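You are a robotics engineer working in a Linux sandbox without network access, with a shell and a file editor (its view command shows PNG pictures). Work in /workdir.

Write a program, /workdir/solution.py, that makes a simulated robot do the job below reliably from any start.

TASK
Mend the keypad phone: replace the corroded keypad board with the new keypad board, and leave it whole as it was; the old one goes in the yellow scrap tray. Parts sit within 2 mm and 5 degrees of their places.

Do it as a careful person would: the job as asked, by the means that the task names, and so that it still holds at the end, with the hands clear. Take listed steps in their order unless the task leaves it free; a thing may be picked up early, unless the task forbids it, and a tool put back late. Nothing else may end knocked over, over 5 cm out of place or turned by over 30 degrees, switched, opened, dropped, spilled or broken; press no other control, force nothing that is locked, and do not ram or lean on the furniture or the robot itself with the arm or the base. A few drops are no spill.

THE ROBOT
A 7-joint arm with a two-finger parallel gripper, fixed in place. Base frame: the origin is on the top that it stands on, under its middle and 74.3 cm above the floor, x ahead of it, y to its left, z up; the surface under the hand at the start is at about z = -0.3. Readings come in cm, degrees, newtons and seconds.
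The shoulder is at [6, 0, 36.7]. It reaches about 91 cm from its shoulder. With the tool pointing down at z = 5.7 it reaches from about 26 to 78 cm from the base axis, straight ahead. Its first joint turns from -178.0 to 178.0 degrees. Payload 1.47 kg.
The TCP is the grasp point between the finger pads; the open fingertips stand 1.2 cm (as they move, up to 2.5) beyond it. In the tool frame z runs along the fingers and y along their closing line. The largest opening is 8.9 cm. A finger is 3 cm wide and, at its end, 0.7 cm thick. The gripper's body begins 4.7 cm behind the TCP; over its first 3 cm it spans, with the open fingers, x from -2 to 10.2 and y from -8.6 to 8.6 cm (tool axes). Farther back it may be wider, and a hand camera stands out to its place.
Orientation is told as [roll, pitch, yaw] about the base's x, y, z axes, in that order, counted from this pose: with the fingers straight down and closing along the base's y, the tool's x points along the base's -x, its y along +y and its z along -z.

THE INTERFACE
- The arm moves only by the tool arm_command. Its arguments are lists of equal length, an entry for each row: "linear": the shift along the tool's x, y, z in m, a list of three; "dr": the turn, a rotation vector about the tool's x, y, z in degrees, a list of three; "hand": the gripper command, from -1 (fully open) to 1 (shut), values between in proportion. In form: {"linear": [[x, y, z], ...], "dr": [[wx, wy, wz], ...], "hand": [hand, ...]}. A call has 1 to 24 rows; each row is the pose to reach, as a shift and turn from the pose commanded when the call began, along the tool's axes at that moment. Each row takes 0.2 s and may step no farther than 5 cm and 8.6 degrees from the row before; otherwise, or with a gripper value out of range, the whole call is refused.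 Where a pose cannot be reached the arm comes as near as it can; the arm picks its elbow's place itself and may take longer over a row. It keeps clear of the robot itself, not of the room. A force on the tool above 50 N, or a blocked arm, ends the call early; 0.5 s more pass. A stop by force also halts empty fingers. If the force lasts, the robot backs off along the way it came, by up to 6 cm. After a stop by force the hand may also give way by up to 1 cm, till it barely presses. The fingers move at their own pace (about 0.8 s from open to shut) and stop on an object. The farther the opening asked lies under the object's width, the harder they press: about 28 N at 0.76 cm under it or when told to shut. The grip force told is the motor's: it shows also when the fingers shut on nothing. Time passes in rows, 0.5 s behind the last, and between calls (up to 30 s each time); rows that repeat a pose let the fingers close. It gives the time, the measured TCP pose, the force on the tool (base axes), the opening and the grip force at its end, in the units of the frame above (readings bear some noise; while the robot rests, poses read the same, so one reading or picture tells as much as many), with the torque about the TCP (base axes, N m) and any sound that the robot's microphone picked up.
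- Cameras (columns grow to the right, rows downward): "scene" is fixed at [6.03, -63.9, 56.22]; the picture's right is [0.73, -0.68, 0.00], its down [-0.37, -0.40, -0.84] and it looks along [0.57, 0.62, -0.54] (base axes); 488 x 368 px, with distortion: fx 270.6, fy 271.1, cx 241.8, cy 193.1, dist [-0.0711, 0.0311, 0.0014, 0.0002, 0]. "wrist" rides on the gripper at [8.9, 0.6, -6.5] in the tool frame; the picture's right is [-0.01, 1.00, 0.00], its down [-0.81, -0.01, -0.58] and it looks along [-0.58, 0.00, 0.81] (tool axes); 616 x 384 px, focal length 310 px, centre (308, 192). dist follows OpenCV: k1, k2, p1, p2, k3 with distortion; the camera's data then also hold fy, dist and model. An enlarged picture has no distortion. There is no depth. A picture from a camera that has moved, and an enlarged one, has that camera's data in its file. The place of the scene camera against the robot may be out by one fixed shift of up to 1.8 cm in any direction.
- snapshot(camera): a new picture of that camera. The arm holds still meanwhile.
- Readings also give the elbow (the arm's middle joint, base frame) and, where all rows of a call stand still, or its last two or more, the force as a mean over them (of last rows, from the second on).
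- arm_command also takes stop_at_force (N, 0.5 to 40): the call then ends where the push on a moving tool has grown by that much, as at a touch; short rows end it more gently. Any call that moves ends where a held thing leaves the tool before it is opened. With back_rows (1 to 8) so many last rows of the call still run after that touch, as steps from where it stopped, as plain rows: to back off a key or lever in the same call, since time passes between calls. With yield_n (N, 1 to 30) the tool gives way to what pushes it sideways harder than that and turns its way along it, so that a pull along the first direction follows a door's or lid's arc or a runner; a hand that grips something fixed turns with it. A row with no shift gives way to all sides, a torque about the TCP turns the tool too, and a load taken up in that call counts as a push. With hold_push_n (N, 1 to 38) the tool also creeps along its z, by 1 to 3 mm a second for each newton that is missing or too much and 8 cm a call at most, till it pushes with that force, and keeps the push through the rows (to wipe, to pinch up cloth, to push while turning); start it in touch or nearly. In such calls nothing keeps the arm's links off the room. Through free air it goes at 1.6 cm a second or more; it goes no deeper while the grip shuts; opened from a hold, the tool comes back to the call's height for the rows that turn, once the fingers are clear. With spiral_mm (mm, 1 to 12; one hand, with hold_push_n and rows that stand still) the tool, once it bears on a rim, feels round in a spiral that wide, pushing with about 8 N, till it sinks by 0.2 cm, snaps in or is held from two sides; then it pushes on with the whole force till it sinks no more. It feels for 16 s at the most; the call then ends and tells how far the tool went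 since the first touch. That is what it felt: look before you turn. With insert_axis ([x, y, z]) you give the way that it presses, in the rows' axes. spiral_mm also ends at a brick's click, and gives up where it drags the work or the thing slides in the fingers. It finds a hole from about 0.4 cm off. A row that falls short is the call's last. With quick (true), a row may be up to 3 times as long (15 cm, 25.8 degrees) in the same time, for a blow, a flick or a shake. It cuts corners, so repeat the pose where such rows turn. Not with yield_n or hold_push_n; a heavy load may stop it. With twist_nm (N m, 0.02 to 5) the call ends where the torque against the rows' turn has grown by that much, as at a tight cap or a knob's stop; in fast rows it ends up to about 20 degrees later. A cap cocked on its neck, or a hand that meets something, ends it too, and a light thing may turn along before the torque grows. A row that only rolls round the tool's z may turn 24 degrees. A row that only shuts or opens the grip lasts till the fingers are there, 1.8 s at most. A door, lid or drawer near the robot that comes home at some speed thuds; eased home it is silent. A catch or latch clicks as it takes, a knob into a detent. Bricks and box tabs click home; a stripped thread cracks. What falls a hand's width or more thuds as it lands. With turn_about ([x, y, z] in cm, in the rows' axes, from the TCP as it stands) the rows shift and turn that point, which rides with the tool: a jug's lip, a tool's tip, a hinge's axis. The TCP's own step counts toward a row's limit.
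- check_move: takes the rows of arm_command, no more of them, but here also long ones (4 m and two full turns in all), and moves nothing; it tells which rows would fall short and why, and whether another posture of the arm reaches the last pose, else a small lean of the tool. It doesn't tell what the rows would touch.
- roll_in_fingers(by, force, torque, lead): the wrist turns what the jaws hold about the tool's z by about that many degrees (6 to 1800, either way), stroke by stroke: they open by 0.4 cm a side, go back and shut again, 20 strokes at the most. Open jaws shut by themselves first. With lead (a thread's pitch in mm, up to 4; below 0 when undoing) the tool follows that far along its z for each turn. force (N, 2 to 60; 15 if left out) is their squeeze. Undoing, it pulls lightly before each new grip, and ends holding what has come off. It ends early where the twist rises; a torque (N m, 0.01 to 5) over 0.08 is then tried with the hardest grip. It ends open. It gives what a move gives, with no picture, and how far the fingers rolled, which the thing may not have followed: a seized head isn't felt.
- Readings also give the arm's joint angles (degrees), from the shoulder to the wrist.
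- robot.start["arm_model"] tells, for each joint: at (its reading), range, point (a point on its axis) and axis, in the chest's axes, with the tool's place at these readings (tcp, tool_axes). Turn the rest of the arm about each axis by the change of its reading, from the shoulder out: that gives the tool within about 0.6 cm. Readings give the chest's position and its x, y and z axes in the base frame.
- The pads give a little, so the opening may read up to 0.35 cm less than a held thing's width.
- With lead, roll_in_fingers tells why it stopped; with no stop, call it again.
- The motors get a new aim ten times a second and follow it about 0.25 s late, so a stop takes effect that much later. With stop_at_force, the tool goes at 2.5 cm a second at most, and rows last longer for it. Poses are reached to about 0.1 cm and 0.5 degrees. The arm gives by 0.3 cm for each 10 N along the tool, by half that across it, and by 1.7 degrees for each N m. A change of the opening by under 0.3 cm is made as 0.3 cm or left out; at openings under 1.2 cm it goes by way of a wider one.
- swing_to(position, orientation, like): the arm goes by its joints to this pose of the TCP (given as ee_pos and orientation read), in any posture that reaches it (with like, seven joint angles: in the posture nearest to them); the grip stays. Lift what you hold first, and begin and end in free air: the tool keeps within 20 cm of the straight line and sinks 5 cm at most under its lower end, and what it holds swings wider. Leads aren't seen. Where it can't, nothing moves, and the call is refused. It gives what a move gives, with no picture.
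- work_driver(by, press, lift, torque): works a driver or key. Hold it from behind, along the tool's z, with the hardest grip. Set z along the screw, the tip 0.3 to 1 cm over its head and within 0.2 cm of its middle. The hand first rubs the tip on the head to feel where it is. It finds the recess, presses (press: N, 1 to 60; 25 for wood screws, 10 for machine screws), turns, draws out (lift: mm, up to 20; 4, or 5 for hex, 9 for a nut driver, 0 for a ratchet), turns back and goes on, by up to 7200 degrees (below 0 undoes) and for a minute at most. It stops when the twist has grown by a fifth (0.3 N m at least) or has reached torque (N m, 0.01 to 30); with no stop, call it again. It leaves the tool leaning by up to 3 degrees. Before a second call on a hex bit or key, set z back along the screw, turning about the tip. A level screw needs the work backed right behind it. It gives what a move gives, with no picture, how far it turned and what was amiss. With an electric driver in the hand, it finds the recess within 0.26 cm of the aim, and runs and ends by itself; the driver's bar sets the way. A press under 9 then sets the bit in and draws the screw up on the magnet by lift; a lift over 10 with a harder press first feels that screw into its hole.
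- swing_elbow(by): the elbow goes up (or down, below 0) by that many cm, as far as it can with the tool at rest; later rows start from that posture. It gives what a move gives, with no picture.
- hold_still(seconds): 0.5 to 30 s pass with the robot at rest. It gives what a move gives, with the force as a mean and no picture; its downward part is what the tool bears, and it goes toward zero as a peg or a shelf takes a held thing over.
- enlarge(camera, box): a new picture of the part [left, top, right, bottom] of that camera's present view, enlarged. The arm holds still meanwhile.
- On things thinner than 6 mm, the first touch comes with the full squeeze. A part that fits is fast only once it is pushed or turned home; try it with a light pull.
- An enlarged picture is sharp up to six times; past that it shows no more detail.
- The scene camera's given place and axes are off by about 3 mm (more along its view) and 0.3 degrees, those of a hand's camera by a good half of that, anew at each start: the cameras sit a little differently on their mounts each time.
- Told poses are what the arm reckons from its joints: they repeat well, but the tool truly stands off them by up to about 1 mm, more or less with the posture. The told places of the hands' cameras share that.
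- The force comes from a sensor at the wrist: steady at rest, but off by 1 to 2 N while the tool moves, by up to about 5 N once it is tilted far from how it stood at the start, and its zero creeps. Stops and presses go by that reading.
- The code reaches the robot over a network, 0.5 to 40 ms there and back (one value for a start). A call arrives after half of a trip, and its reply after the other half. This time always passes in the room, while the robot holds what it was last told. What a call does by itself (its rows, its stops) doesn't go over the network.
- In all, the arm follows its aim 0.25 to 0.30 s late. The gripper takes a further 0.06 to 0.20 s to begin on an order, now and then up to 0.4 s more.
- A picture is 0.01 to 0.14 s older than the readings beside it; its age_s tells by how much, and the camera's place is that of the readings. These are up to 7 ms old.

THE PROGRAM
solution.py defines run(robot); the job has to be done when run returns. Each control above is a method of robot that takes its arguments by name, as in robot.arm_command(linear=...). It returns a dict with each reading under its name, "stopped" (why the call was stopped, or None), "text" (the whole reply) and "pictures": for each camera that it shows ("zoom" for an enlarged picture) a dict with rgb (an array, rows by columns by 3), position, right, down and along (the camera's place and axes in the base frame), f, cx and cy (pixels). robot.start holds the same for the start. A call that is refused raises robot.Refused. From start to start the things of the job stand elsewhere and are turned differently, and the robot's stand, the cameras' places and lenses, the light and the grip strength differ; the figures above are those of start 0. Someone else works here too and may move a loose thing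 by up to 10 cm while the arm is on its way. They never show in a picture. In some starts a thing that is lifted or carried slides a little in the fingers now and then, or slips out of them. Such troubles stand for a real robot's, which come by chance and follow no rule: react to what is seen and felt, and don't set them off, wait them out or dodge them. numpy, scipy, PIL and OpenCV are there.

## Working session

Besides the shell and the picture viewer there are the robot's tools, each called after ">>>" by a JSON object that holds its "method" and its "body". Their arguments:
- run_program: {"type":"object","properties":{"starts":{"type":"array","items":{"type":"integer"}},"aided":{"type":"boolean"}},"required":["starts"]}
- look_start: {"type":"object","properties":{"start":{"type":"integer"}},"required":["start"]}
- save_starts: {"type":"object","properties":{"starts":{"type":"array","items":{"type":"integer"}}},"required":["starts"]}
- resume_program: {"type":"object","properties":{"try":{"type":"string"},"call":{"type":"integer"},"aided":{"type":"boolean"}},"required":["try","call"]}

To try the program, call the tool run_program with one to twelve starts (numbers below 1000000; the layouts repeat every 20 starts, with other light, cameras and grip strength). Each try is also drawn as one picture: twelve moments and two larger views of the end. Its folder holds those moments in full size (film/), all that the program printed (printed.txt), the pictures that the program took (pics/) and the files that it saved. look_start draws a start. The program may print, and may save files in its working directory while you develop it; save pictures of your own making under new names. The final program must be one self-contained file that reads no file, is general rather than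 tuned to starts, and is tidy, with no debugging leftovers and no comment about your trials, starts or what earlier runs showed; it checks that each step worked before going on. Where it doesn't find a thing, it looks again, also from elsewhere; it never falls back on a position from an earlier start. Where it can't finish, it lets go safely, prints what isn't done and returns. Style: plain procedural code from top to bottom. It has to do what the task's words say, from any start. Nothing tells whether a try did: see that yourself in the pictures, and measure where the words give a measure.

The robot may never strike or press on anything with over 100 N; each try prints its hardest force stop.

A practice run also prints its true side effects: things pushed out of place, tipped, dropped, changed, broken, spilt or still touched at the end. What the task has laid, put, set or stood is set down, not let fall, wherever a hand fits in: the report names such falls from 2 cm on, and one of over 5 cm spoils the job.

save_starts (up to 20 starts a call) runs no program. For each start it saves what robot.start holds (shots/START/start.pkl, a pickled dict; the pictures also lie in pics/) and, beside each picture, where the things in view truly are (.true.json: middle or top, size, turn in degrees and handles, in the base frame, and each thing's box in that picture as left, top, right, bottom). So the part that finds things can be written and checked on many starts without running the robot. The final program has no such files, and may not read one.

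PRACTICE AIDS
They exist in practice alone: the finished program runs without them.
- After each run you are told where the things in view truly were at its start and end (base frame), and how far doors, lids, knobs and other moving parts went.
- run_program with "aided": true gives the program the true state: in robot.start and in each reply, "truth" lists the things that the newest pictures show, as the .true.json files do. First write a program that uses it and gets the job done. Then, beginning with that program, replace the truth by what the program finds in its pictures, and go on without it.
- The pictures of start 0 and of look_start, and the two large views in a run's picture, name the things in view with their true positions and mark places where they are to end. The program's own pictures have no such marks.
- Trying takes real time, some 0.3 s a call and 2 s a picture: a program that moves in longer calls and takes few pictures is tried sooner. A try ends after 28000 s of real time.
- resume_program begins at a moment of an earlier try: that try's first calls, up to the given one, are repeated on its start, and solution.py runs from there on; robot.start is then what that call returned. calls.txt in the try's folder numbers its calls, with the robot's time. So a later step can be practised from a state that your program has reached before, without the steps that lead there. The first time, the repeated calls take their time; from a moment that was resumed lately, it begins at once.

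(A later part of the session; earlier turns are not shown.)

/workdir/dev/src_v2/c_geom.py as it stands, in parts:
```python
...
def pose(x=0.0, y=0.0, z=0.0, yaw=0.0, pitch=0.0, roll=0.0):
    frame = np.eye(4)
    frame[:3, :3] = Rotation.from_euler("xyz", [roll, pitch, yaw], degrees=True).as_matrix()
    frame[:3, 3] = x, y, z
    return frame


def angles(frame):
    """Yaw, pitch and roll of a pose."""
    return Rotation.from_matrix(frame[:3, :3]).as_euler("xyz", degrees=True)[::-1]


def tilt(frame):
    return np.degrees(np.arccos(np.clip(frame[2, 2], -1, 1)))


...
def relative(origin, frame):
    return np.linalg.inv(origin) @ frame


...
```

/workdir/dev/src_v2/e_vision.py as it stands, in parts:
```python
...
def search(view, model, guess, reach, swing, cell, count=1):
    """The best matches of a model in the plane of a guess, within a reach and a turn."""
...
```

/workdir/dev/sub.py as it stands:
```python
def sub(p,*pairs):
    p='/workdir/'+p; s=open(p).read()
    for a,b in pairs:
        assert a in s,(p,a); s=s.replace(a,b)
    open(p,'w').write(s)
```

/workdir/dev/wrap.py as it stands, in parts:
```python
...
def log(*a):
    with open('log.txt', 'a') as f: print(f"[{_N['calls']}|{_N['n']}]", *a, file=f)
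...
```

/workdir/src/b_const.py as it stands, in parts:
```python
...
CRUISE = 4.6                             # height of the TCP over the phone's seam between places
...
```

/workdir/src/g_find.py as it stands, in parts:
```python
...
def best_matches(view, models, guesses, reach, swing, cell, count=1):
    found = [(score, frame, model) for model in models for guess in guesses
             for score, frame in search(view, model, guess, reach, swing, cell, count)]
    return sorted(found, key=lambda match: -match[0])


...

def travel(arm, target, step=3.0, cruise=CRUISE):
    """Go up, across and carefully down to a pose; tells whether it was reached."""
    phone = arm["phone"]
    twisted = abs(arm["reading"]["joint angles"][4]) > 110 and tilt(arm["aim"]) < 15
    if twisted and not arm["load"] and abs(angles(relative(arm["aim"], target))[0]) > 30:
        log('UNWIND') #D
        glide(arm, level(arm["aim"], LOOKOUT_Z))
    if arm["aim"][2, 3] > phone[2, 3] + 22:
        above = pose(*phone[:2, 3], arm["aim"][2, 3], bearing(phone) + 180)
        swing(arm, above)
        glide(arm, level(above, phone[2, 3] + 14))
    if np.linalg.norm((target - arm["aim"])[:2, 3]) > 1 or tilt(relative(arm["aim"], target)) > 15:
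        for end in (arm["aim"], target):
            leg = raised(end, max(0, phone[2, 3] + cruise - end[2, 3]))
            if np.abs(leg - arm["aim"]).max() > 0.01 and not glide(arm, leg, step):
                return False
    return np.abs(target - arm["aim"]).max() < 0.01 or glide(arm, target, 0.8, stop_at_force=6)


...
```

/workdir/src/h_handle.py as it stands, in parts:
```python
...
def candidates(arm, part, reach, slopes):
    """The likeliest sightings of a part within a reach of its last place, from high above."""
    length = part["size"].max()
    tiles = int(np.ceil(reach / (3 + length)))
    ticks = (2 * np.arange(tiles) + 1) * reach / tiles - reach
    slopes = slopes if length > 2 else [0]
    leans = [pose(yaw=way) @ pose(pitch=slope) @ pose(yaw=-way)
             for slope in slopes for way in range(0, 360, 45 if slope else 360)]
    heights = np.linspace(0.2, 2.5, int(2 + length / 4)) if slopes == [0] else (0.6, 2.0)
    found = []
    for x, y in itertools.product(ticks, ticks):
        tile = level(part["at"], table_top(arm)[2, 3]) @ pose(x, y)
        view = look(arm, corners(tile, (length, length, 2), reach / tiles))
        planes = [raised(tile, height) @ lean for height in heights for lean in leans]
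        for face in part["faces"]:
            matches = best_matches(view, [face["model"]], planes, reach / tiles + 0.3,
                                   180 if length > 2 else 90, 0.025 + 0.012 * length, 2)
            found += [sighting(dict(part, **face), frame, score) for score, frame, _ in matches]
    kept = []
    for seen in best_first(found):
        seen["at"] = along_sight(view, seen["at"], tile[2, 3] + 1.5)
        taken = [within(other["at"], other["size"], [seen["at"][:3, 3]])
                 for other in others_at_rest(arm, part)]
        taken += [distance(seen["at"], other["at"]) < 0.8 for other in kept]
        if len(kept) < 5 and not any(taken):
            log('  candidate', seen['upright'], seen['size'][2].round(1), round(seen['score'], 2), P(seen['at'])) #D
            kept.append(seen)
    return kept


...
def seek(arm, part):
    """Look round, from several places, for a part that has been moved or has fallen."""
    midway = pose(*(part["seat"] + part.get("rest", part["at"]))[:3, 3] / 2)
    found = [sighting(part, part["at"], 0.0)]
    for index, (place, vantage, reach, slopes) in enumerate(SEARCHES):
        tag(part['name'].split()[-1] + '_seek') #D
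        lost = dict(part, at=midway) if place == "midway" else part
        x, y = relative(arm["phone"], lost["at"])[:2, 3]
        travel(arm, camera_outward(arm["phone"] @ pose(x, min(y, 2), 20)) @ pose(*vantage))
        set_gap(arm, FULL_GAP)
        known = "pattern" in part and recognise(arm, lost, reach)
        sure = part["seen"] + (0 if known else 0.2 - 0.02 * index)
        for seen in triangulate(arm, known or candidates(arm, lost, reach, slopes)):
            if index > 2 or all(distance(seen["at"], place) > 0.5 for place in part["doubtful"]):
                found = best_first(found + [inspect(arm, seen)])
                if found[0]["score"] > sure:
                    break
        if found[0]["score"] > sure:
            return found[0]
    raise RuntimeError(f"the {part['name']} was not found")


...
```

```bash
cd /workdir && bash dev/L 050_start200 | sed -n '/TRANSFER keymat seat 0/,$p' | grep -v "measure display\|rehearsed" | head -n 62 | cut -c1-150
```

```text
[835|154] TRANSFER keymat seat 0 [-25.684 .494 -1.442 -.196 . .] False
[850|154] miss [-.006 .008 -.004 .171 -.1 .1] [5.7, 29.6, 37.4, 150.6, -74.4, 18.1, -61.2]
[851|154] grip .086 -.004 [22.72, 26.59, 3.57] [.1, -.1, -6.2] F [-.2, .6, -.9] gap 3.19 grip .1 []
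[854|155] measure keymat 1 [.027 .002 . -.533] .9 free [.061 .002 -.034 -.593 -.516 -.111] .92 bow .0
[854|155] below .24
[854|155] up [22.75, 26.6, 4.63] [.1, -.1, -6.2] F [-.4, .7, -1.2] gap 3.19 grip .1 []
[854|155] TRUE rubber keymat [22.6, 26.6, 2.2] [4.6, 3.8, .5] -6.0 0 [1.9, 2.4]
[859|156] measure keymat 1 [-.44 -.111 . 1.167] .23 free [-.426 -.187 .015 -.421 -5.116 -.717] .3 bow .0
[859|156] below .18
[859|156] UNSEEN
[859|156] TRUE rubber keymat [34.6, 25.2, .5] [4.6, 3.8, .5] -6.0 4 [.2, .9]
[862|156] hover [-. -.032 .449 -.126 -. -.4] [-13.1, 43.2, 40.8, 120.6, -51.2, 35.6, -109.8]
[863|156] down [48.18, 23.55, 4.96] [-.4, -.1, -5.8] F [-.2, .7, -1.2] gap 3.19 grip .1 []
[864|156] at [-.021 -.024 -.041 -.126 -. -.4]
[875|159] measure keymat 3 [-.037 .012 -.006 -.052] .3 free [-.062 -.004 -.126 -.679 4.143 -1.106] .29 bow .0
[875|159] LOCATE keymat [-.037 .012 -.006 -.052 . -.] .3 True .5
[875|159] TRUE rubber keymat [34.6, 25.2, .5] [4.6, 3.8, .5] -6.0 4 [.2, .9]
[880|160] candidate True .5 .45 [47.515 24.105 1.171 -5.675 . .]
[885|162] triangulated True .5 [47.601 24.059 1.391 -6.154 -.866 3.238] .21
[889|163] candidate True .5 .61 [47.603 23.283 1.171 171.227 -10.513 -9.298]
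[889|163] candidate True .5 .54 [48.473 23.158 1.171 170.487 -.956 -13.968]
[889|163] candidate True .5 .5 [45.859 23.905 1.171 3.065 -8.389 -11.249]
[889|163] candidate True .5 .48 [46.713 23.314 1.171 -4.559 -10.187 9.654]
[889|163] candidate True .5 .45 [47.386 24.084 1.171 -5.675 . .]
[910|173] triangulated True .5 [47.859 23.319 1.775 173.564 -4.755 -1.484] .26
[910|173] triangulated True .5 [47.855 23.037 .081 173.956 -3.1 -.808] .21
[910|173] triangulated True .5 [47.029 23.921 2.861 3.77 -11.278 -10.624] .28
[910|173] triangulated True .5 [48.084 23.518 3.247 -9.095 -13.618 12.674] .22
[910|173] triangulated True .5 [47.552 24.084 1.409 -5.499 1.165 -.221] .28
[920|177] candidate True .5 .63 [35.822 25.102 1.171 174.325 . .]
[920|177] candidate True .5 .62 [47.784 23.336 1.171 174.325 . .]
[920|177] candidate True .5 .5 [48.695 23.904 1.171 174.325 . .]
[920|177] candidate True .5 .49 [48.551 23.076 1.171 176.304 . .]
[937|185] triangulated True .5 [34.953 25.193 .287 174.15 3.265 -.068] .81
[937|185] triangulated True .5 [48.35 23.334 2.714 174.339 -.631 -.033] .31
[937|185] triangulated True .5 [48.716 23.941 1.37 172.506 4.899 -5.187] .23
[937|185] triangulated True .5 [49.134 23.168 3.067 174.823 -1.753 2.822] .25
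[946|188] measure keymat 3 [-.129 .032 .037 .126] .54 free [-.185 .035 .097 -.013 3.394 .182] .76 bow .0
[946|188] SOUGHT keymat [35.134 25.14 .384 174.137 3.394 .182] .76 True .5
[946|188] TRUE rubber keymat [34.6, 25.2, .5] [4.6, 3.8, .5] -6.0 4 [.2, .9]
[946|188] TRANSFER keymat seat 1 [-12.994 .286 -1.956 179.811 3.394 .182] False
[946|188] clearances [np.float64(0.38), np.float64(0.38), np.float64(0.38)]
[957|188] miss [. -.006 -.013 .163 .007 .109] [31.9, 27.4, 4.2, 144.1, -36.0, 7.6, 77.1]
[958|188] grip .086 -.013 [34.79, 25.19, 3.03] [.3, 3.4, 174.3] F [-.4, .3, -1.0] gap 3.19 grip .4 []
[961|189] measure keymat 1 [.013 -.013 . .144] .77 free [.078 -.015 -.063 .044 -.887 -.327] .84 bow .0
[961|189] below .26
[961|189] up [34.81, 25.2, 4.12] [.3, 3.4, 174.3] F [-.6, .3, -1.2] gap 3.19 grip .4 []
[961|189] TRUE rubber keymat [34.7, 25.2, 1.6] [4.6, 3.8, .5] -6.0 3 [1.2, 2.0]
[967|190] measure keymat 1 [-.005 -.006 -. -.088] .84 free [-.026 -.01 .021 -.239 .311 -.516] .87 bow .0
[967|190] below .36
[970|190] hover [.019 -.003 .487 .078 -.093 -.2] [-19.3, 47.7, 47.6, 119.4, -56.9, 40.6, -107.4]
[971|190] down [48.22, 23.51, 5.11] [-.2, .8, -5.6] F [-.8, -.4, -.5] gap 3.23 grip .8 ['stopped in row 5: the force on the tool changed by']
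[972|190] at [.035 -.066 .057 -.021 -.093 -.3]
[983|193] measure keymat 3 [.108 .014 .033 -2.787] .68 free [.12 .014 .032 -3.037 -1.825 .046] .75 bow .0
[983|193] LOCATE keymat [.108 .014 .033 -2.787 -. -.] .68 True .5
[983|193] TRUE rubber keymat [48.6, 23.5, 2.6] [4.6, 3.8, .5] 171.0 2 [2.3, 2.9]
[983|193] TRANSFER keymat seat 2 [.108 .014 .016 -2.787 -. -.] False
[1001|193] miss [-.002 -.004 -.002 .061 . -.1] [-18.1, 47.6, 46.0, 119.4, -57.8, 39.0, -103.8]
[1002|193] grip .046 -.002 [48.33, 23.55, 5.03] [-.1, .0, -8.4] F [-.5, .3, -.4] gap 3.23 grip .4 []
[1013|197] measure keymat 1 [-.015 -.011 -. -.079] .68 free [.026 -.011 -.024 -.075 -1.777 -.154] .89 bow .0
[1013|197] below .36
[1013|197] up [48.32, 23.56, 6.08] [-.1, .0, -8.4] F [-.7, .4, -1.0] gap 3.23 grip .1 []
```

```bash
cd /workdir && cat > dev/t24.py <<'E'
import glob,re,sys
name=sys.argv[1]
for d in sorted(glob.glob('/workdir/runs/0[45]*')):
    L=open(d+'/log.txt').read().split('\n'); cur=None; out=[]
    for l in L:
        if 'TRANSFER' in l: cur=name in l; g=None; t=re.search(r'(seat|rest) (\d+)',l)
        if not cur: continue
        m=re.search(r'\] grip (\S+) (\S+) .*gap (\S+) grip (\S+)',l)
        if m: g=f'{t[1][0]}{t[2]}:{m[1][1:]}/{m[4]}'
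        m=re.search(r'\] up .*gap (\S+) grip (\S+)',l)
        if m: g+=f'/{m[2]}'
        if 'PICK FAILED' in l: out.append(g+'F')
        if 'UNSEEN' in l or 'CARRY STOPPED' in l: g+=' **LOST**'; out.append(g); g=None
        if '] down' in l and g: out.append(g); g=None
    if out: print(d[-12:],'  '.join(out[:7]))
E
python dev/t24.py keymat; bash dev/L 050_start206 "^\[9[0-9][0-9]" | grep -E "miss|hover|REACH|UNWIND" | head; grep -a -m3 -o "out of reach.*" runs/050_start206/*.txt | cut -c1-300
```

```text
s/042_start0 r0:.013/0.4/0.6
s/042_start1 r0:.029/1.2/0.9  s0:.069/1.3/0.7
/042_start16 r0:.009/1.2/0.1
s/042_start2 r0:.025/0.5/0.4
s/042_start4 r0:.036/0.8/0.7
s/042_start6 r0:.020/1.3/0.5  s0:.020/0.8/1.3
s/042_start8 r0:.057/1.4/1.2  s0:.057/1.0/1.1
s/042_start9 r0:.021/1.6/1.2  s0:.081/0.7/1.0
s/048_start0 r0:.018/0.9/0.1
/048_start16 r0:.005/1.8/0.4
s/048_start2 r0:.072/27.2F  r1:.012/1.3/1.0
s/048_start4 r0:.044/0.4/0.6
s/049_start0 r0:.018/0.1/0.0F  r1:.018/0.3/0.1 **LOST**
/049_start12 r0:.021/2.2/1.4
/049_start16 r0:.009/2.3/0.0F  r1:.009/1.2F  r2:.009/0.4/0.9
s/049_start2 r0:.018/0.5/0.2  s0:.018/0.6/0.4
s/049_start4 r0:.039/0.5/0.0  s0:.039/1.1/0.2
s/049_start6 r0:.028/1.2/0.6
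s/049_start8 r0:.020/1.9/0.8
s/049_start9 r0:.025/0.9/0.5  s0:.025/0.1/0.3 **LOST**
[913|174] REACH [58.15, 22.4, 3.71] [-.1, .2, -140.1] F [-.1, -.2, .3] gap 3.97 grip .0 ['out of reach, approached as far as the arm can: ro']
[916|174] miss [.026 -.007 .005 -.298 .1 -.1] [8.6, 95.2, 81.3, 35.8, 94.1, -80.5, -175.4]
[928|176] hover [.005 .017 .445 .074 -.101 .2] [-46.8, 77.0, 74.6, 135.4, 88.3, -70.2, -133.1]
[978|191] REACH [60.01, 13.62, 6.42] [.1, .0, -139.7] F [-.5, -.3, .2] gap 3.59 grip .1 ['out of reach, approached as far as the arm can: ro']
[988|194] REACH [60.12, 13.05, 6.3] [.1, .0, -140.1] F [-.4, -.8, .2] gap 5.48 grip .0 ['out of reach, approached as far as the arm can: ro']
[989|194] REACH [60.17, 13.12, 6.27] [.1, .1, -140.1] F [-.5, .1, .0] gap 5.48 grip .1 ['out of reach, approached as far as the arm can: ro']
[999|197] REACH [60.05, 13.27, 6.32] [.0, .0, -140.1] F [-.1, -.6, .4] gap 5.48 grip .1 ['out of reach, approached as far as the arm can: ro']
runs/050_start206/log.txt:out of reach, approached as far as the arm can: ro']
runs/050_start206/log.txt:out of reach, approached as far as the arm can: ro']
runs/050_start206/log.txt:out of reach, approached as far as the arm can: ro']Traceback (most recent call last):
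  File "/workdir/dev/t24.py", line 13, in <module>
    if 'UNSEEN' in l or 'CARRY STOPPED' in l: g+=' **LOST**'; out.append(g); g=None
                                              ^^^^^^^^^^^^^^
TypeError: unsupported operand type(s) for +=: 'NoneType' and 'str'
```

```bash
cd /workdir && sed -i "s/g+=' \*\*LOST\*\*'/g=str(g)+' **LOST**'/" dev/t24.py && python dev/t24.py keymat | tail -n 12; python dev/t24.py dome | tail -n 12 | cut -c1-200; for s in 200 204 206 209 202; do echo $s; bash dev/L 050_start$s "miss|UNWIND|SWING" | sed 's/.*\] \[/[/; s/\.[0-9]//g; s/,//g' | head -n 17 | tr '\n' ' '; echo; done
```

```text
050_start200 r0:.046/0.1/0.2  s0:.086/0.1/0.1 **LOST**  s1:.086/0.4/0.4  s2:.046/0.4/0.1  s3:.046/0.4/0.1F  s4:.046/0.9/0.1F  s5:.046/0.7/0.0F
050_start201 r0:.050/1.2/1.3  s0:.050/0.4/0.4
050_start202 r0:.056/0.9/1.0  s0:.056/1.1/1.0
050_start203 r0:.035/1.1/0.8  s0:.035/1.2/1.2
050_start204 r0:.035/0.5/0.2  s0:.035/0.7/0.7
050_start205 r0:.046/1.2/0.4  s0:.046/0.5/0.1
050_start206 r0:.025/1.2/1.4  s0:.025/0.7/1.5
050_start207 r0:.051/0.9/1.1  s0:.051/0.6/1.6
050_start208 r0:.045/0.3/0.0  s0:.065/0.6/0.0F  s1:.065/0.8/0.3
050_start209 r0:.014/0.9/1.2  s0:.014/0.2/0.7
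050_start210 r0:.035/2.0F  r1:.035/0.7/1.0  s0:.035/0.9/1.6
050_start211 r0:.030/0.4/0.4  s0:.070/1.1/0.7
050_start200 r0:.087/0.2/0.0F  r1:.047/0.5/0.1  r2:.087/0.2/0.1  s0:.087/0.2/0.1  s1:.087/0.4/0.2  s2:.047/0.7/0.6
050_start201 r0:.091/0.4/0.1  r1:.091/0.0/0.6  s0:.091/0.8/0.4
050_start202 r0:.052/0.3/0.1  r1:.082/0.2/0.6  s0:.082/0.0/0.0F  s1:.082/0.4/0.0
050_start203 r0:.066/0.2/0.0F  r1:.066/0.5/0.2  r2:.016/0.2/0.9  s0:.016/0.2/0.3
050_start204 r0:.100/0.0/0.1F  r1:.020/1.4F  r2:.100/0.0/0.0F  r3:.070/0.7/0.1  r4:.070/0.3/0.1  s0:.070/0.2/0.4
050_start205 r0:.098/0.3/0.3  r1:.098/0.0/0.0 **LOST**  r2:.048/0.4/0.3  r3:.048/1.1/0.2  s0:.098/0.2/1.0
050_start206 r0:.076/0.8F  r1:0.004/0.9/0.1F  r2:.076/0.1/0.1F  r3:.016/0.5/0.2F  r4:.106/0.1/0.2  r5:.016/0.4/0.1  s0:.076/0.7/0.9
050_start207 r0:.055/0.5/0.6  r1:.085/0.3/0.1  s0:.085/0.2/0.1  s1:.085/0.4/0.7  s2:.085/0.7/0.3
050_start208 r0:.009/0.7/0.0F  r1:.109/0.8/0.3  r2:.009/0.2/0.8  s0:.059/0.0/0.2F  s1:.109/0.1/0.4
050_start209 r0:.076/0.2/0.2F  r1:.046/0.1/0.1  r2:.076/0.5/0.9  s0:.076/0.2/0.3
050_start210 r0:.048/0.2/0.5  r1:.048/0.1/0.3  s0:.078/0.9/0.5
050_start211 r0:.096/0.4/0.0  r1:.096/1.0/0.3  s0:.096/0.9/0.8
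200
[6 34 21 127 -32 22 -119] [4 36 22 122 -30 26 -123] [38 42 10 127 73 -31 -25] [37 65 17 126 52 -79 -1] [45 50 -21 94 -153 -39 15] [47 50 -23 96 -151 -39 14] [59 42 -28 111 -152 -24 20] [58 41 -28 112 -150 -23 13] [44 32 -11 128 18 20 23] [8 61 21 78 -27 45 -135] [36 30 -18 142 -72 -4 -80] [1 27 10 147 -41 7 -122] [23 26 14 147 -42 9 -95] [41 41 8 128 73 -30 -23] [-13 40 41 127 -55 31 -103] [5 29 37 150 -74 18 -61] [31 27 4 144 -36 7 77] 
204
[6 36 22 125 -34 24 -121] [4 38 24 120 -32 27 -125] [39 42 10 127 69 -30 -25] [34 66 19 127 46 -81 -3] [36 65 16 128 46 -79 -1] [337|72] UNWIND [106 77 -55 143 -3 -33 91] [70 71 -62 98 -106 -61 -17] [71 70 -62 100 -106 -61 -18] [83 63 -64 118 -98 -47 -27] [44 33 -10 126 16 20 20] [12 72 22 55 -26 55 -143] [29 31 -11 139 -75 -2 -84] [-1 29 13 144 -44 9 -125] [20 27 16 147 -46 10 -96] [30 23 13 154 -56 6 -80] [26 32 24 138 -46 17 -85] 
206
[32 23 -12 148 30 9 -49] [31 19 -12 153 31 8 -52] [29 42 -35 162 136 89 -175] [28 41 -35 163 136 89 -175] [29 41 -35 163 136 88 -175] [28 41 -35 162 135 88 -175] [28 41 -34 163 137 88 -175] [54 27 -30 144 51 17 -63] [54 28 -30 143 50 18 -62] [62 35 -40 133 35 34 -47] [15 22 -2 150 -8 5 -18] [-1 22 2 157 113 - -154] [-6 64 51 107 117 -56 -141] [-1 54 50 123 108 -41 -120] [-8 73 55 82 114 -59 -158] [8 95 81 35 94 -80 -175] 
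209
[17 23 -2 145 5 10 -34] [13 19 -1 150 2 9 -34] [-99 84 42 163 -12 -26 -112] [22 38 -32 157 128 81 -175] [53 29 -32 140 47 20 -63] [54 30 -32 138 47 21 -63] [61 37 -40 128 33 37 -48] [9 23 2 145 -5 10 -26] [-15 19 2 165 9 -4 -65] [37 30 -9 133 4 26 -18] [38 28 -2 143 9 8 -16] [25 40 -3 114 5 25 -25] [27 48 -3 96 5 35 -22] [19 49 -4 96 6 35 -31] 
202
[20 26 -1 140 3 13 -25] [16 22 - 146  11 -25] [-64 77 29 157 -40 -52 -71] [33 27 -11 137 18 17 -35] [33 27 -10 136 17 17 -35] [39 33 -17 122 10 35 -25] [15 26 2 140 -4 13 -19] [-8 19 1 167 4 -7 -50] [37 34 -5 126 3 30 -12] [39 32 -1 135 5 12 -8] [26 44 -2 106 2 29 -19] [25 44 -1 106 2 29 -18] [27 53 -1 86 1 39 -16] [18 53 - 88 1 38 -24] 
```

```bash
cd /workdir && cat > /tmp/e.py <<'E'
import sys; sys.path.insert(0,'/workdir/dev')
from sub import sub
sub('src/g_find.py',('''def travel(arm, target, step=3.0, cruise=CRUISE):''','''def awkward(arm):
    """Whether the elbow has sunk or the wrist has flipped, as a leaning grip may leave them."""
    _, _, upper_arm, _, forearm, wrist, _ = arm["reading"]["joint angles"]
    return tilt(arm["aim"]) < 15 and (abs(upper_arm) > 45 or abs(forearm) > 100 or wrist < -25)


def travel(arm, target, step=3.0, cruise=CRUISE):'''),
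('''    twisted = abs(arm["reading"]["joint angles"][4]) > 110 and tilt(arm["aim"]) < 15
    if twisted and not arm["load"] and abs(angles(relative(arm["aim"], target))[0]) > 30:
        log('UNWIND') #D
''','''    if awkward(arm) and not arm["load"]:
        log('UNWIND', arm['reading']['joint angles']) #D
'''))
sub('src/h_handle.py',('''    heights = np.linspace(0.2, 2.5, int(2 + length / 4)) if slopes == [0] else (0.6, 2.0)
''','''    heights = np.linspace(0.2, 2.5, int(2 + length / 4)) if slopes == [0] else (0.6, 2.0)
    turn = 90 if part["soft"] or length < 2 else 180
'''),
('''            matches = best_matches(view, [face["model"]], planes, reach / tiles + 0.3,
                                   180 if length > 2 else 90, 0.025 + 0.012 * length, 2)
''','''            matches = best_matches(view, [face["model"]], planes, reach / tiles + 0.3, turn,
                                   0.025 + 0.012 * length, 2)
'''),
('''    """The likeliest sightings of a part within a reach of its last place, from high above."""
''','''    """The likeliest sightings of a part within a reach of its last place, from high above.

    Parts that look alike from either end are taken to have turned by less than a right angle.
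    """
'''),
('''    midway = pose(*(part["seat"] + part.get("rest", part["at"]))[:3, 3] / 2)
''','''    midway = pose(*(part["seat"] + part.get("rest", part["at"]))[:3, 3] / 2, angles(part["at"])[0])
'''))
E
python /tmp/e.py; sed -i '1s/.*/_SEED=5; _WHO={"keymat":.7,"dome sheet":.7,"front shell":.6}; TRIES=14/' dev/m.py; python dev/build.py exp; bash dev/L 050_start207 | sed -n '/TRANSFER new board seat 1/,/TRANSFER earpiece seat 3/p' | grep -v "TRUE new\|TRUE corr\|below\|candidate" | cut -c1-140 | head -n 40; bash dev/L 050_start208 | grep -B8 -A3 SOUGHT | cut -c1-140
```

```text
[486|93] TRANSFER new board seat 1 [-.041 -.003 .024 -.07 . -.] True
[495|96] measure earpiece 3 [.135 .238 -.09 1.078] .06 free [.139 .244 -.097 1.09 -.195 .941] .06 bow .0
[495|96] measure earpiece 3 [.033 .217 .024 -.354] .07 free [.023 .22 .038 -.458 .274 .587] .07 bow .0
[495|96] measure earpiece 3 [-.066 -.788 -.066 -5.455] .05 free [-.057 -.794 -.115 -6.057 -.121 .081] .06 bow .0
[495|96] LOCATE earpiece [.135 .238 -.09 1.078 -. -.] .06 True .4
[495|96] TRUE oblong earpiece [46.6, 15.5, -.2] [.7, 1.5, .4] -134.0 0 [-.4, .0]
[508|101] triangulated True .4 [46.544 15.615 -.496 -133.929 2.233 1.216] .66
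[508|101] triangulated True .4 [47.163 24.152 -.539 138.425 13.516 .089] .41
[517|104] measure earpiece 3 [-.036 .013 .002 .025] .71 free [-.055 .014 .009 -.329 2.422 -.055] .77 bow .0
[517|104] measure earpiece 3 [-.034 .012 -.016 -.462] .79 free [-.04 .014 -.016 -.227 1.92 .389] .79 bow .0
[517|104] measure earpiece 3 [-.51 .032 .168 -2.447] .41 free [-.459 .064 .138 -.109 -5.24 2.878] .47 bow .0
[517|104] SOUGHT earpiece [46.578 15.632 -.494 -133.904 . .] .71 True .4
[517|104] TRUE oblong earpiece [46.6, 15.5, -.2] [.7, 1.5, .4] -134.0 0 [-.4, .0]
[517|104] TRANSFER earpiece seat 0 [5.123 -5.623 -2.657 -2.135 . .] False
[517|104] clearances [np.float64(0.08), np.float64(-1.1), np.float64(-.91), np.float64(0.12)]
[523|104] BLOCKED [46.0, 15.16, 2.73] [.0, -10.9, -133.8] F [-.9, 1.3, .6] gap 2.0 grip .0 ['stopped in row 10: the force on the tool change
[533|107] measure earpiece 3 [-.016 -.014 .006 -.314] .69 free [-.038 -.01 .02 -.23 2.303 .27] .75 bow .0
[533|107] measure earpiece 3 [-.014 -.015 -.012 -.591] .79 free [-.015 -.014 -.013 -.266 .789 .481] .79 bow .0
[533|107] measure earpiece 3 [-.503 .012 .159 .976] .4 free [.059 -.046 -.369 -3.021 6.653 -3.406] .72 bow .0
[533|107] LOCATE earpiece [-.016 -.014 .006 -.314 . .] .69 True .4
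[533|107] TRUE oblong earpiece [46.6, 15.5, -.2] [.7, 1.5, .4] -134.0 0 [-.4, .0]
[533|107] TRANSFER earpiece seat 1 [5.107 -5.636 -2.654 -2.449 . .] False
[533|107] clearances [np.float64(0.08), np.float64(-1.0), np.float64(-.91), np.float64(0.12)]
[548|107] miss [-.001 -.022 .003 .018 -.1 .204] [24.4, 34.2, -3.8, 128.3, 29.3, 25.3, 38.0]
[549|107] grip .062 .003 [46.07, 16.19, 2.35] [.1, -11.1, 135.8] F [.2, -.3, -.3] gap .67 grip 24.7 []
[552|108] measure earpiece 1 [-.012 -.01 . .209] .9 free [-.012 .042 .042 -.204 -.127 -.534] .92 bow .0
[552|108] up [46.0, 16.16, 3.46] [.1, -11.1, 135.8] F [.2, -.2, -.5] gap .67 grip 24.8 []
[552|108] TRUE oblong earpiece [46.6, 15.5, .9] [.7, 1.5, .4] -134.0 0 [.7, 1.1]
[557|109] measure earpiece 1 [.014 .001 . -.124] .9 free [.014 .024 .02 -.182 -.049 -.748] .93 bow .0
[558|109] hover [.025 .025 .306 -.144 -.294 .] [29.9, 37.8, -5.1, 120.0, 27.5, 29.8, 42.7]
[559|109] down [48.16, 21.29, 2.32] [.3, -11.1, 138.2] F [.1, -.1, -.1] gap .67 grip 24.9 ['stopped in row 6: the force on the tool changed 
[560|109] at [.057 -.027 -.014 -.044 -.294 .]
[572|112] measure earpiece 3 [.029 -.002 .02 .306] .76 free [.005 -.001 .028 -.192 2.717 -.047] .81 bow .0
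[572|112] measure earpiece 3 [.03 -.002 -.003 -.181] .92 free [.022 -.003 -.003 -.225 3.98 -.107] .93 bow .0
[572|112] measure earpiece 3 [-.292 -.019 -.035 -.675] .42 free [-.054 -.026 -.11 -.718 5.093 -.841] .77 bow .0
[572|112] LOCATE earpiece [.029 -.002 .02 .306 . .] .76 True .4
[572|112] TRUE oblong earpiece [48.7, 20.7, -.2] [.7, 1.5, .4] -132.0 0 [-.4, .0]
[572|112] TRANSFER earpiece seat 2 [-.068 -7.505 -2.651 .377 . .] False
[580|112] miss [.014 .013 -.015 -.008 .3 -.001] [25.8, 39.1, .8, 116.9, -8.0, 34.2, -15.0]
[581|112] grip .024 .008 [48.12, 20.23, 2.39] [-.1, -10.7, -131.4] F [.8, .0, -.1] gap 1.44 grip 15.4 []
[709|142] candidate True .4 .34 [47.186 14.293 1.213 -177.458 . .]
[709|142] candidate True .4 .18 [27.295 13.245 1.213 91.531 . .]
[730|152] triangulated True .4 [47.262 15.469 -.346 2.19 -.33 -1.103] .69
[730|152] triangulated True .4 [38.706 27.916 .582 91.645 -1.258 -1.706] .35
[730|152] triangulated True .4 [35.045 25.66 -.178 3.942 .831 -7.953] .25
[730|152] triangulated True .4 [47.575 14.476 2.338 -179.949 8.068 -2.869] .25
[730|152] triangulated True .4 [26.074 13.408 -.229 92.304 2.196 -1.081] .13
[740|155] measure display 3 [-.043 .002 .047 -.098] .84 free [-.049 .004 .056 -.047 .103 .521] .85 bow .0
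[740|155] SOUGHT display [47.219 15.47 -.299 2.092 . .] .84 True .4
[740|155] TRUE small display [47.1, 15.5, -.2] [4.3, 3.5, .3] 2.0 0 [-.4, .0]
[740|155] TRANSFER display seat 0 [3.731 -11.049 -2.63 -.486 . .] False
[740|155] clearances [np.float64(0.03), np.float64(0.03), np.float64(0.03), np.float64(0.03), np.float64(0.03), np.float64(0.03)]
```

>>> {"method": "run_program", "body": {"starts": [212,213,214,215,216,217,218,220], "aided": true}}

```text
start 212: the program ran to its end; ended at 1729 s after 1396 calls; force stops 0; side effects: none; picture: runs/051_start212/film.png
truly, at the start (base frame, cm): new keypad board middle [42.3, -1.8, 1.4], turned -137.0 degrees; rubber keymat middle [52.3, 10.7, 2.6], turned -136.0 degrees; red front shell middle [54.2, 12.6, 2.3], turned -136.0 degrees; yellow scrap tray top [28.5, 9.0, 0.2], turned -140.0 degrees; keypad phone leaflet middle [69.9, -8.0, 12.2], turned -137.0 degrees; circuit board mat middle [44.7, -4.4, 0.5], turned -137.0 degrees; yellow scrap tray middle [28.5, 9.0, 0.9], turned -140.0 degrees
truly, at the end (base frame, cm): rubber keymat middle [52.3, 10.8, 2.6], turned -136.0 degrees; red front shell middle [54.2, 12.6, 2.3], turned -136.0 degrees; corroded keypad board middle [28.6, 9.0, 0.5], turned -139.0 degrees; yellow scrap tray top [28.5, 9.0, 0.2], turned -140.0 degrees; circuit board mat middle [44.7, -4.4, 0.5], turned -137.0 degrees; keypad phone leaflet middle [69.9, -8.0, 12.2], turned -137.0 degrees; yellow scrap tray middle [28.5, 9.0, 0.9], turned -140.0 degrees; spare parts mat middle [68.4, 25.2, 0.5], turned -136.0 degrees; camera bezel middle [78.3, 35.4, 1.2], turned -136.0 degrees
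The phone is mended and the corroded board is in the scrap tray.

start 213: the program ran to its end; ended at 1783 s after 1412 calls; force stops 0; side effects: none; picture: runs/051_start213/film.png
truly, at the start (base frame, cm): new keypad board middle [36.3, -1.9, 0.8], turned -138.0 degrees; rubber keymat middle [47.6, 17.2, 2.2], turned -131.0 degrees; red front shell middle [49.4, 19.3, 1.9], turned -131.0 degrees; yellow scrap tray top [27.5, 11.4, -0.3], turned -131.0 degrees; yellow scrap tray middle [27.5, 11.4, 0.4], turned -131.0 degrees; spare parts mat middle [62.7, 33.0, 0.0], turned -131.0 degrees
truly, at the end (base frame, cm): rubber keymat middle [47.6, 17.3, 2.2], turned -132.0 degrees; red front shell middle [49.4, 19.3, 1.9], turned -131.0 degrees; corroded keypad board middle [27.5, 11.4, 0.0], turned -131.0 degrees; yellow scrap tray top [27.4, 11.4, -0.3], turned -131.0 degrees; yellow scrap tray middle [27.4, 11.4, 0.4], turned -131.0 degrees; keypad phone leaflet middle [70.0, 1.3, 12.6], turned -131.0 degrees; circuit board mat middle [38.5, -4.4, 0.0], turned -138.0 degrees; spare parts mat middle [62.7, 33.0, 0.0], turned -131.0 degrees
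The phone is mended and the corroded board is in the scrap tray.

start 214: the program ran to its end; ended at 1975 s after 1577 calls; force stops 0; side effects: none; picture: runs/051_start214/film.png
truly, at the start (base frame, cm): new keypad board middle [36.8, 6.7, 0.6], turned -128.0 degrees; rubber keymat middle [43.4, 20.9, 2.1], turned -130.0 degrees; red front shell middle [45.2, 23.1, 1.8], turned -130.0 degrees; yellow scrap tray top [26.1, 12.5, -0.5], turned -135.0 degrees; spare parts mat middle [58.2, 37.0, -0.3], turned -130.0 degrees; keypad phone leaflet middle [68.4, 8.0, 13.5], turned -130.0 degrees; yellow scrap tray middle [26.1, 12.5, 0.2], turned -135.0 degrees; circuit board mat middle [39.6, 4.4, -0.3], turned -128.0 degrees; camera bezel middle [66.9, 47.9, 0.4], turned -130.0 degrees; copper heat plate middle [71.3, 43.8, 0.4], turned -130.0 degrees; vibration motor middle [60.9, 56.4, 0.5], turned -130.0 degrees
truly, at the end (base frame, cm): rubber keymat middle [43.3, 20.9, 2.1], turned -130.0 degrees; red front shell middle [45.2, 23.1, 1.8], turned -130.0 degrees; corroded keypad board middle [26.1, 12.4, -0.2], turned -134.0 degrees; yellow scrap tray top [26.0, 12.5, -0.5], turned -135.0 degrees; circuit board mat middle [39.6, 4.4, -0.3], turned -128.0 degrees; yellow scrap tray middle [26.0, 12.5, 0.2], turned -135.0 degrees; keypad phone leaflet middle [68.4, 8.0, 13.5], turned -130.0 degrees; spare parts mat middle [58.2, 37.0, -0.3], turned -130.0 degrees; camera bezel middle [66.9, 47.9, 0.4], turned -130.0 degrees
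The phone is mended and the corroded board is in the scrap tray.

start 215: the program ran to its end; ended at 1832 s after 1364 calls; force stops 0; side effects: none; picture: runs/051_start215/film.png
truly, at the start (base frame, cm): new keypad board middle [71.1, 22.1, 0.6], turned -3.0 degrees; rubber keymat middle [52.7, 21.5, 2.1], turned -7.0 degrees; red front shell middle [50.0, 21.8, 1.7], turned -7.0 degrees; yellow scrap tray top [69.0, 4.3, -0.4], turned -27.0 degrees
truly, at the end (base frame, cm): rubber keymat middle [52.7, 21.4, 2.0], turned -7.0 degrees; red front shell middle [50.0, 21.8, 1.7], turned -7.0 degrees; corroded keypad board middle [69.1, 4.2, -0.2], turned -27.0 degrees; yellow scrap tray top [69.0, 4.3, -0.4], turned -27.0 degrees; circuit board mat middle [71.2, 25.8, -0.2], turned -3.0 degrees; keypad phone leaflet middle [52.9, 48.4, 12.4], turned -8.0 degrees; yellow scrap tray middle [69.0, 4.3, 0.3], turned -27.0 degrees; spare parts mat middle [31.2, 24.9, -0.2], turned -7.0 degrees
The phone is mended and the corroded board is in the scrap tray.

start 216: the program ran to its end; ended at 2264 s after 1738 calls; force stops 0; side effects: none; picture: runs/051_start216/film.png
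truly, at the start (base frame, cm): new keypad board middle [72.5, -22.7, 0.8], turned -40.0 degrees; rubber keymat middle [60.1, -14.1, 2.2], turned -44.0 degrees; red front shell middle [58.2, -12.3, 1.9], turned -44.0 degrees; yellow scrap tray top [61.2, -33.5, -0.2], turned -42.0 degrees; yellow scrap tray middle [61.2, -33.5, 0.5], turned -42.0 degrees
truly, at the end (base frame, cm): rubber keymat middle [60.1, -14.1, 2.2], turned -44.0 degrees; red front shell middle [58.2, -12.3, 1.9], turned -44.0 degrees; corroded keypad board middle [61.2, -33.7, 0.0], turned -42.0 degrees; yellow scrap tray top [61.2, -33.5, -0.2], turned -42.0 degrees; circuit board mat middle [74.8, -20.0, 0.0], turned -40.0 degrees; yellow scrap tray middle [61.2, -33.5, 0.5], turned -42.0 degrees; keypad phone leaflet middle [79.5, 4.6, 13.3], turned -45.0 degrees; spare parts mat middle [45.1, 1.5, 0.0], turned -44.0 degrees; camera bezel middle [34.8, 10.8, 0.6], turned -44.0 degrees; copper heat plate middle [39.2, 15.0, 0.6], turned -44.0 degrees
The phone is mended and the corroded board is in the scrap tray.

start 217: the program ran to its end; ended at 1667 s after 1369 calls; force stops 0; side effects: none; picture: runs/051_start217/film.png
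truly, at the start (base frame, cm): new keypad board middle [38.5, -0.3, 0.5], turned -133.0 degrees; rubber keymat middle [47.8, 11.9, 1.9], turned -136.0 degrees; red front shell middle [49.7, 13.8, 1.6], turned -136.0 degrees; yellow scrap tray top [31.9, 19.5, -0.6], turned -118.0 degrees; yellow scrap tray middle [31.9, 19.5, 0.1], turned -118.0 degrees; spare parts mat middle [64.2, 26.1, -0.4], turned -136.0 degrees; selfie camera middle [70.5, 40.8, 0.3], turned -136.0 degrees; vibration motor middle [68.4, 46.1, 0.3], turned -136.0 degrees; camera bezel middle [74.3, 36.4, 0.3], turned -136.0 degrees
truly, at the end (base frame, cm): rubber keymat middle [47.8, 11.9, 1.9], turned -136.0 degrees; red front shell middle [49.7, 13.8, 1.6], turned -136.0 degrees; corroded keypad board middle [31.9, 19.4, -0.3], turned -117.0 degrees; yellow scrap tray top [31.9, 19.5, -0.6], turned -118.0 degrees; circuit board mat middle [41.0, -2.6, -0.4], turned -133.0 degrees; yellow scrap tray middle [31.9, 19.5, 0.1], turned -118.0 degrees; keypad phone leaflet middle [64.2, -9.7, 12.8], turned -135.0 degrees; spare parts mat middle [64.2, 26.1, -0.4], turned -136.0 degrees
The phone is mended and the corroded board is in the scrap tray.

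start 218: the program ran to its end; ended at 2270 s after 1725 calls; force stops 0; side effects: none; picture: runs/051_start218/film.png
truly, at the start (base frame, cm): new keypad board middle [29.7, -3.9, 1.3], turned -155.0 degrees; rubber keymat middle [47.3, 8.6, 2.8], turned -139.0 degrees; red front shell middle [49.5, 10.5, 2.5], turned -139.0 degrees; yellow scrap tray top [37.4, 16.3, 0.2], turned -125.0 degrees; keypad phone leaflet middle [66.9, -10.0, 12.2], turned -140.0 degrees; circuit board mat middle [31.2, -7.3, 0.4], turned -155.0 degrees; yellow scrap tray middle [37.4, 16.3, 0.9], turned -125.0 degrees
truly, at the end (base frame, cm): rubber keymat middle [47.3, 8.6, 2.8], turned -139.0 degrees; red front shell middle [49.5, 10.5, 2.5], turned -139.0 degrees; corroded keypad board middle [36.9, 16.5, 0.4], turned -124.0 degrees; yellow scrap tray top [35.9, 18.0, 0.2], turned -125.0 degrees; yellow scrap tray middle [35.9, 18.0, 0.9], turned -125.0 degrees; keypad phone leaflet middle [66.9, -10.0, 12.2], turned -140.0 degrees; circuit board mat middle [31.2, -7.3, 0.4], turned -155.0 degrees; spare parts mat middle [64.5, 22.1, 0.4], turned -139.0 degrees; camera bezel middle [74.8, 31.5, 1.1], turned -139.0 degrees
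The phone is mended and the corroded board is in the scrap tray.

start 220: the program ran to its end; ended at 2182 s after 1565 calls; force stops 0; side effects: none; picture: runs/051_start220/film.png
truly, at the start (base frame, cm): new keypad board middle [64.6, 26.2, 1.1], turned -6.0 degrees; rubber keymat middle [48.1, 23.6, 2.5], turned -6.0 degrees; red front shell middle [45.3, 23.8, 2.2], turned -6.0 degrees; yellow scrap tray top [52.1, 10.1, 0.1], turned 15.0 degrees; copper heat plate middle [13.4, 33.4, 0.9], turned -6.0 degrees; camera bezel middle [12.6, 27.6, 1.0], turned -6.0 degrees; narrow cover plate middle [8.5, 33.9, 0.9], turned -6.0 degrees; spare parts mat middle [26.5, 26.6, 0.2], turned -6.0 degrees; link ribbon middle [8.1, 39.2, 1.1], turned -6.0 degrees; selfie camera middle [11.8, 22.5, 1.0], turned -6.0 degrees; small parts mat middle [7.1, 28.5, 0.3], turned -6.0 degrees; keypad phone leaflet middle [47.9, 49.7, 13.8], turned -6.0 degrees; smartphone leaflet middle [-10.8, 56.7, 13.8], turned -6.0 degrees
truly, at the end (base frame, cm): rubber keymat middle [48.1, 23.5, 2.5], turned -6.0 degrees; red front shell middle [45.3, 23.8, 2.2], turned -6.0 degrees; corroded keypad board middle [52.1, 10.1, 0.3], turned 16.0 degrees; yellow scrap tray top [52.1, 10.1, 0.1], turned 15.0 degrees; yellow scrap tray middle [52.1, 10.1, 0.8], turned 15.0 degrees; circuit board mat middle [65.0, 29.5, 0.3], turned -5.0 degrees; keypad phone leaflet middle [47.9, 49.7, 13.8], turned -6.0 degrees; spare parts mat middle [26.5, 26.6, 0.2], turned -5.0 degrees
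The phone is mended and the corroded board is in the scrap tray.
```

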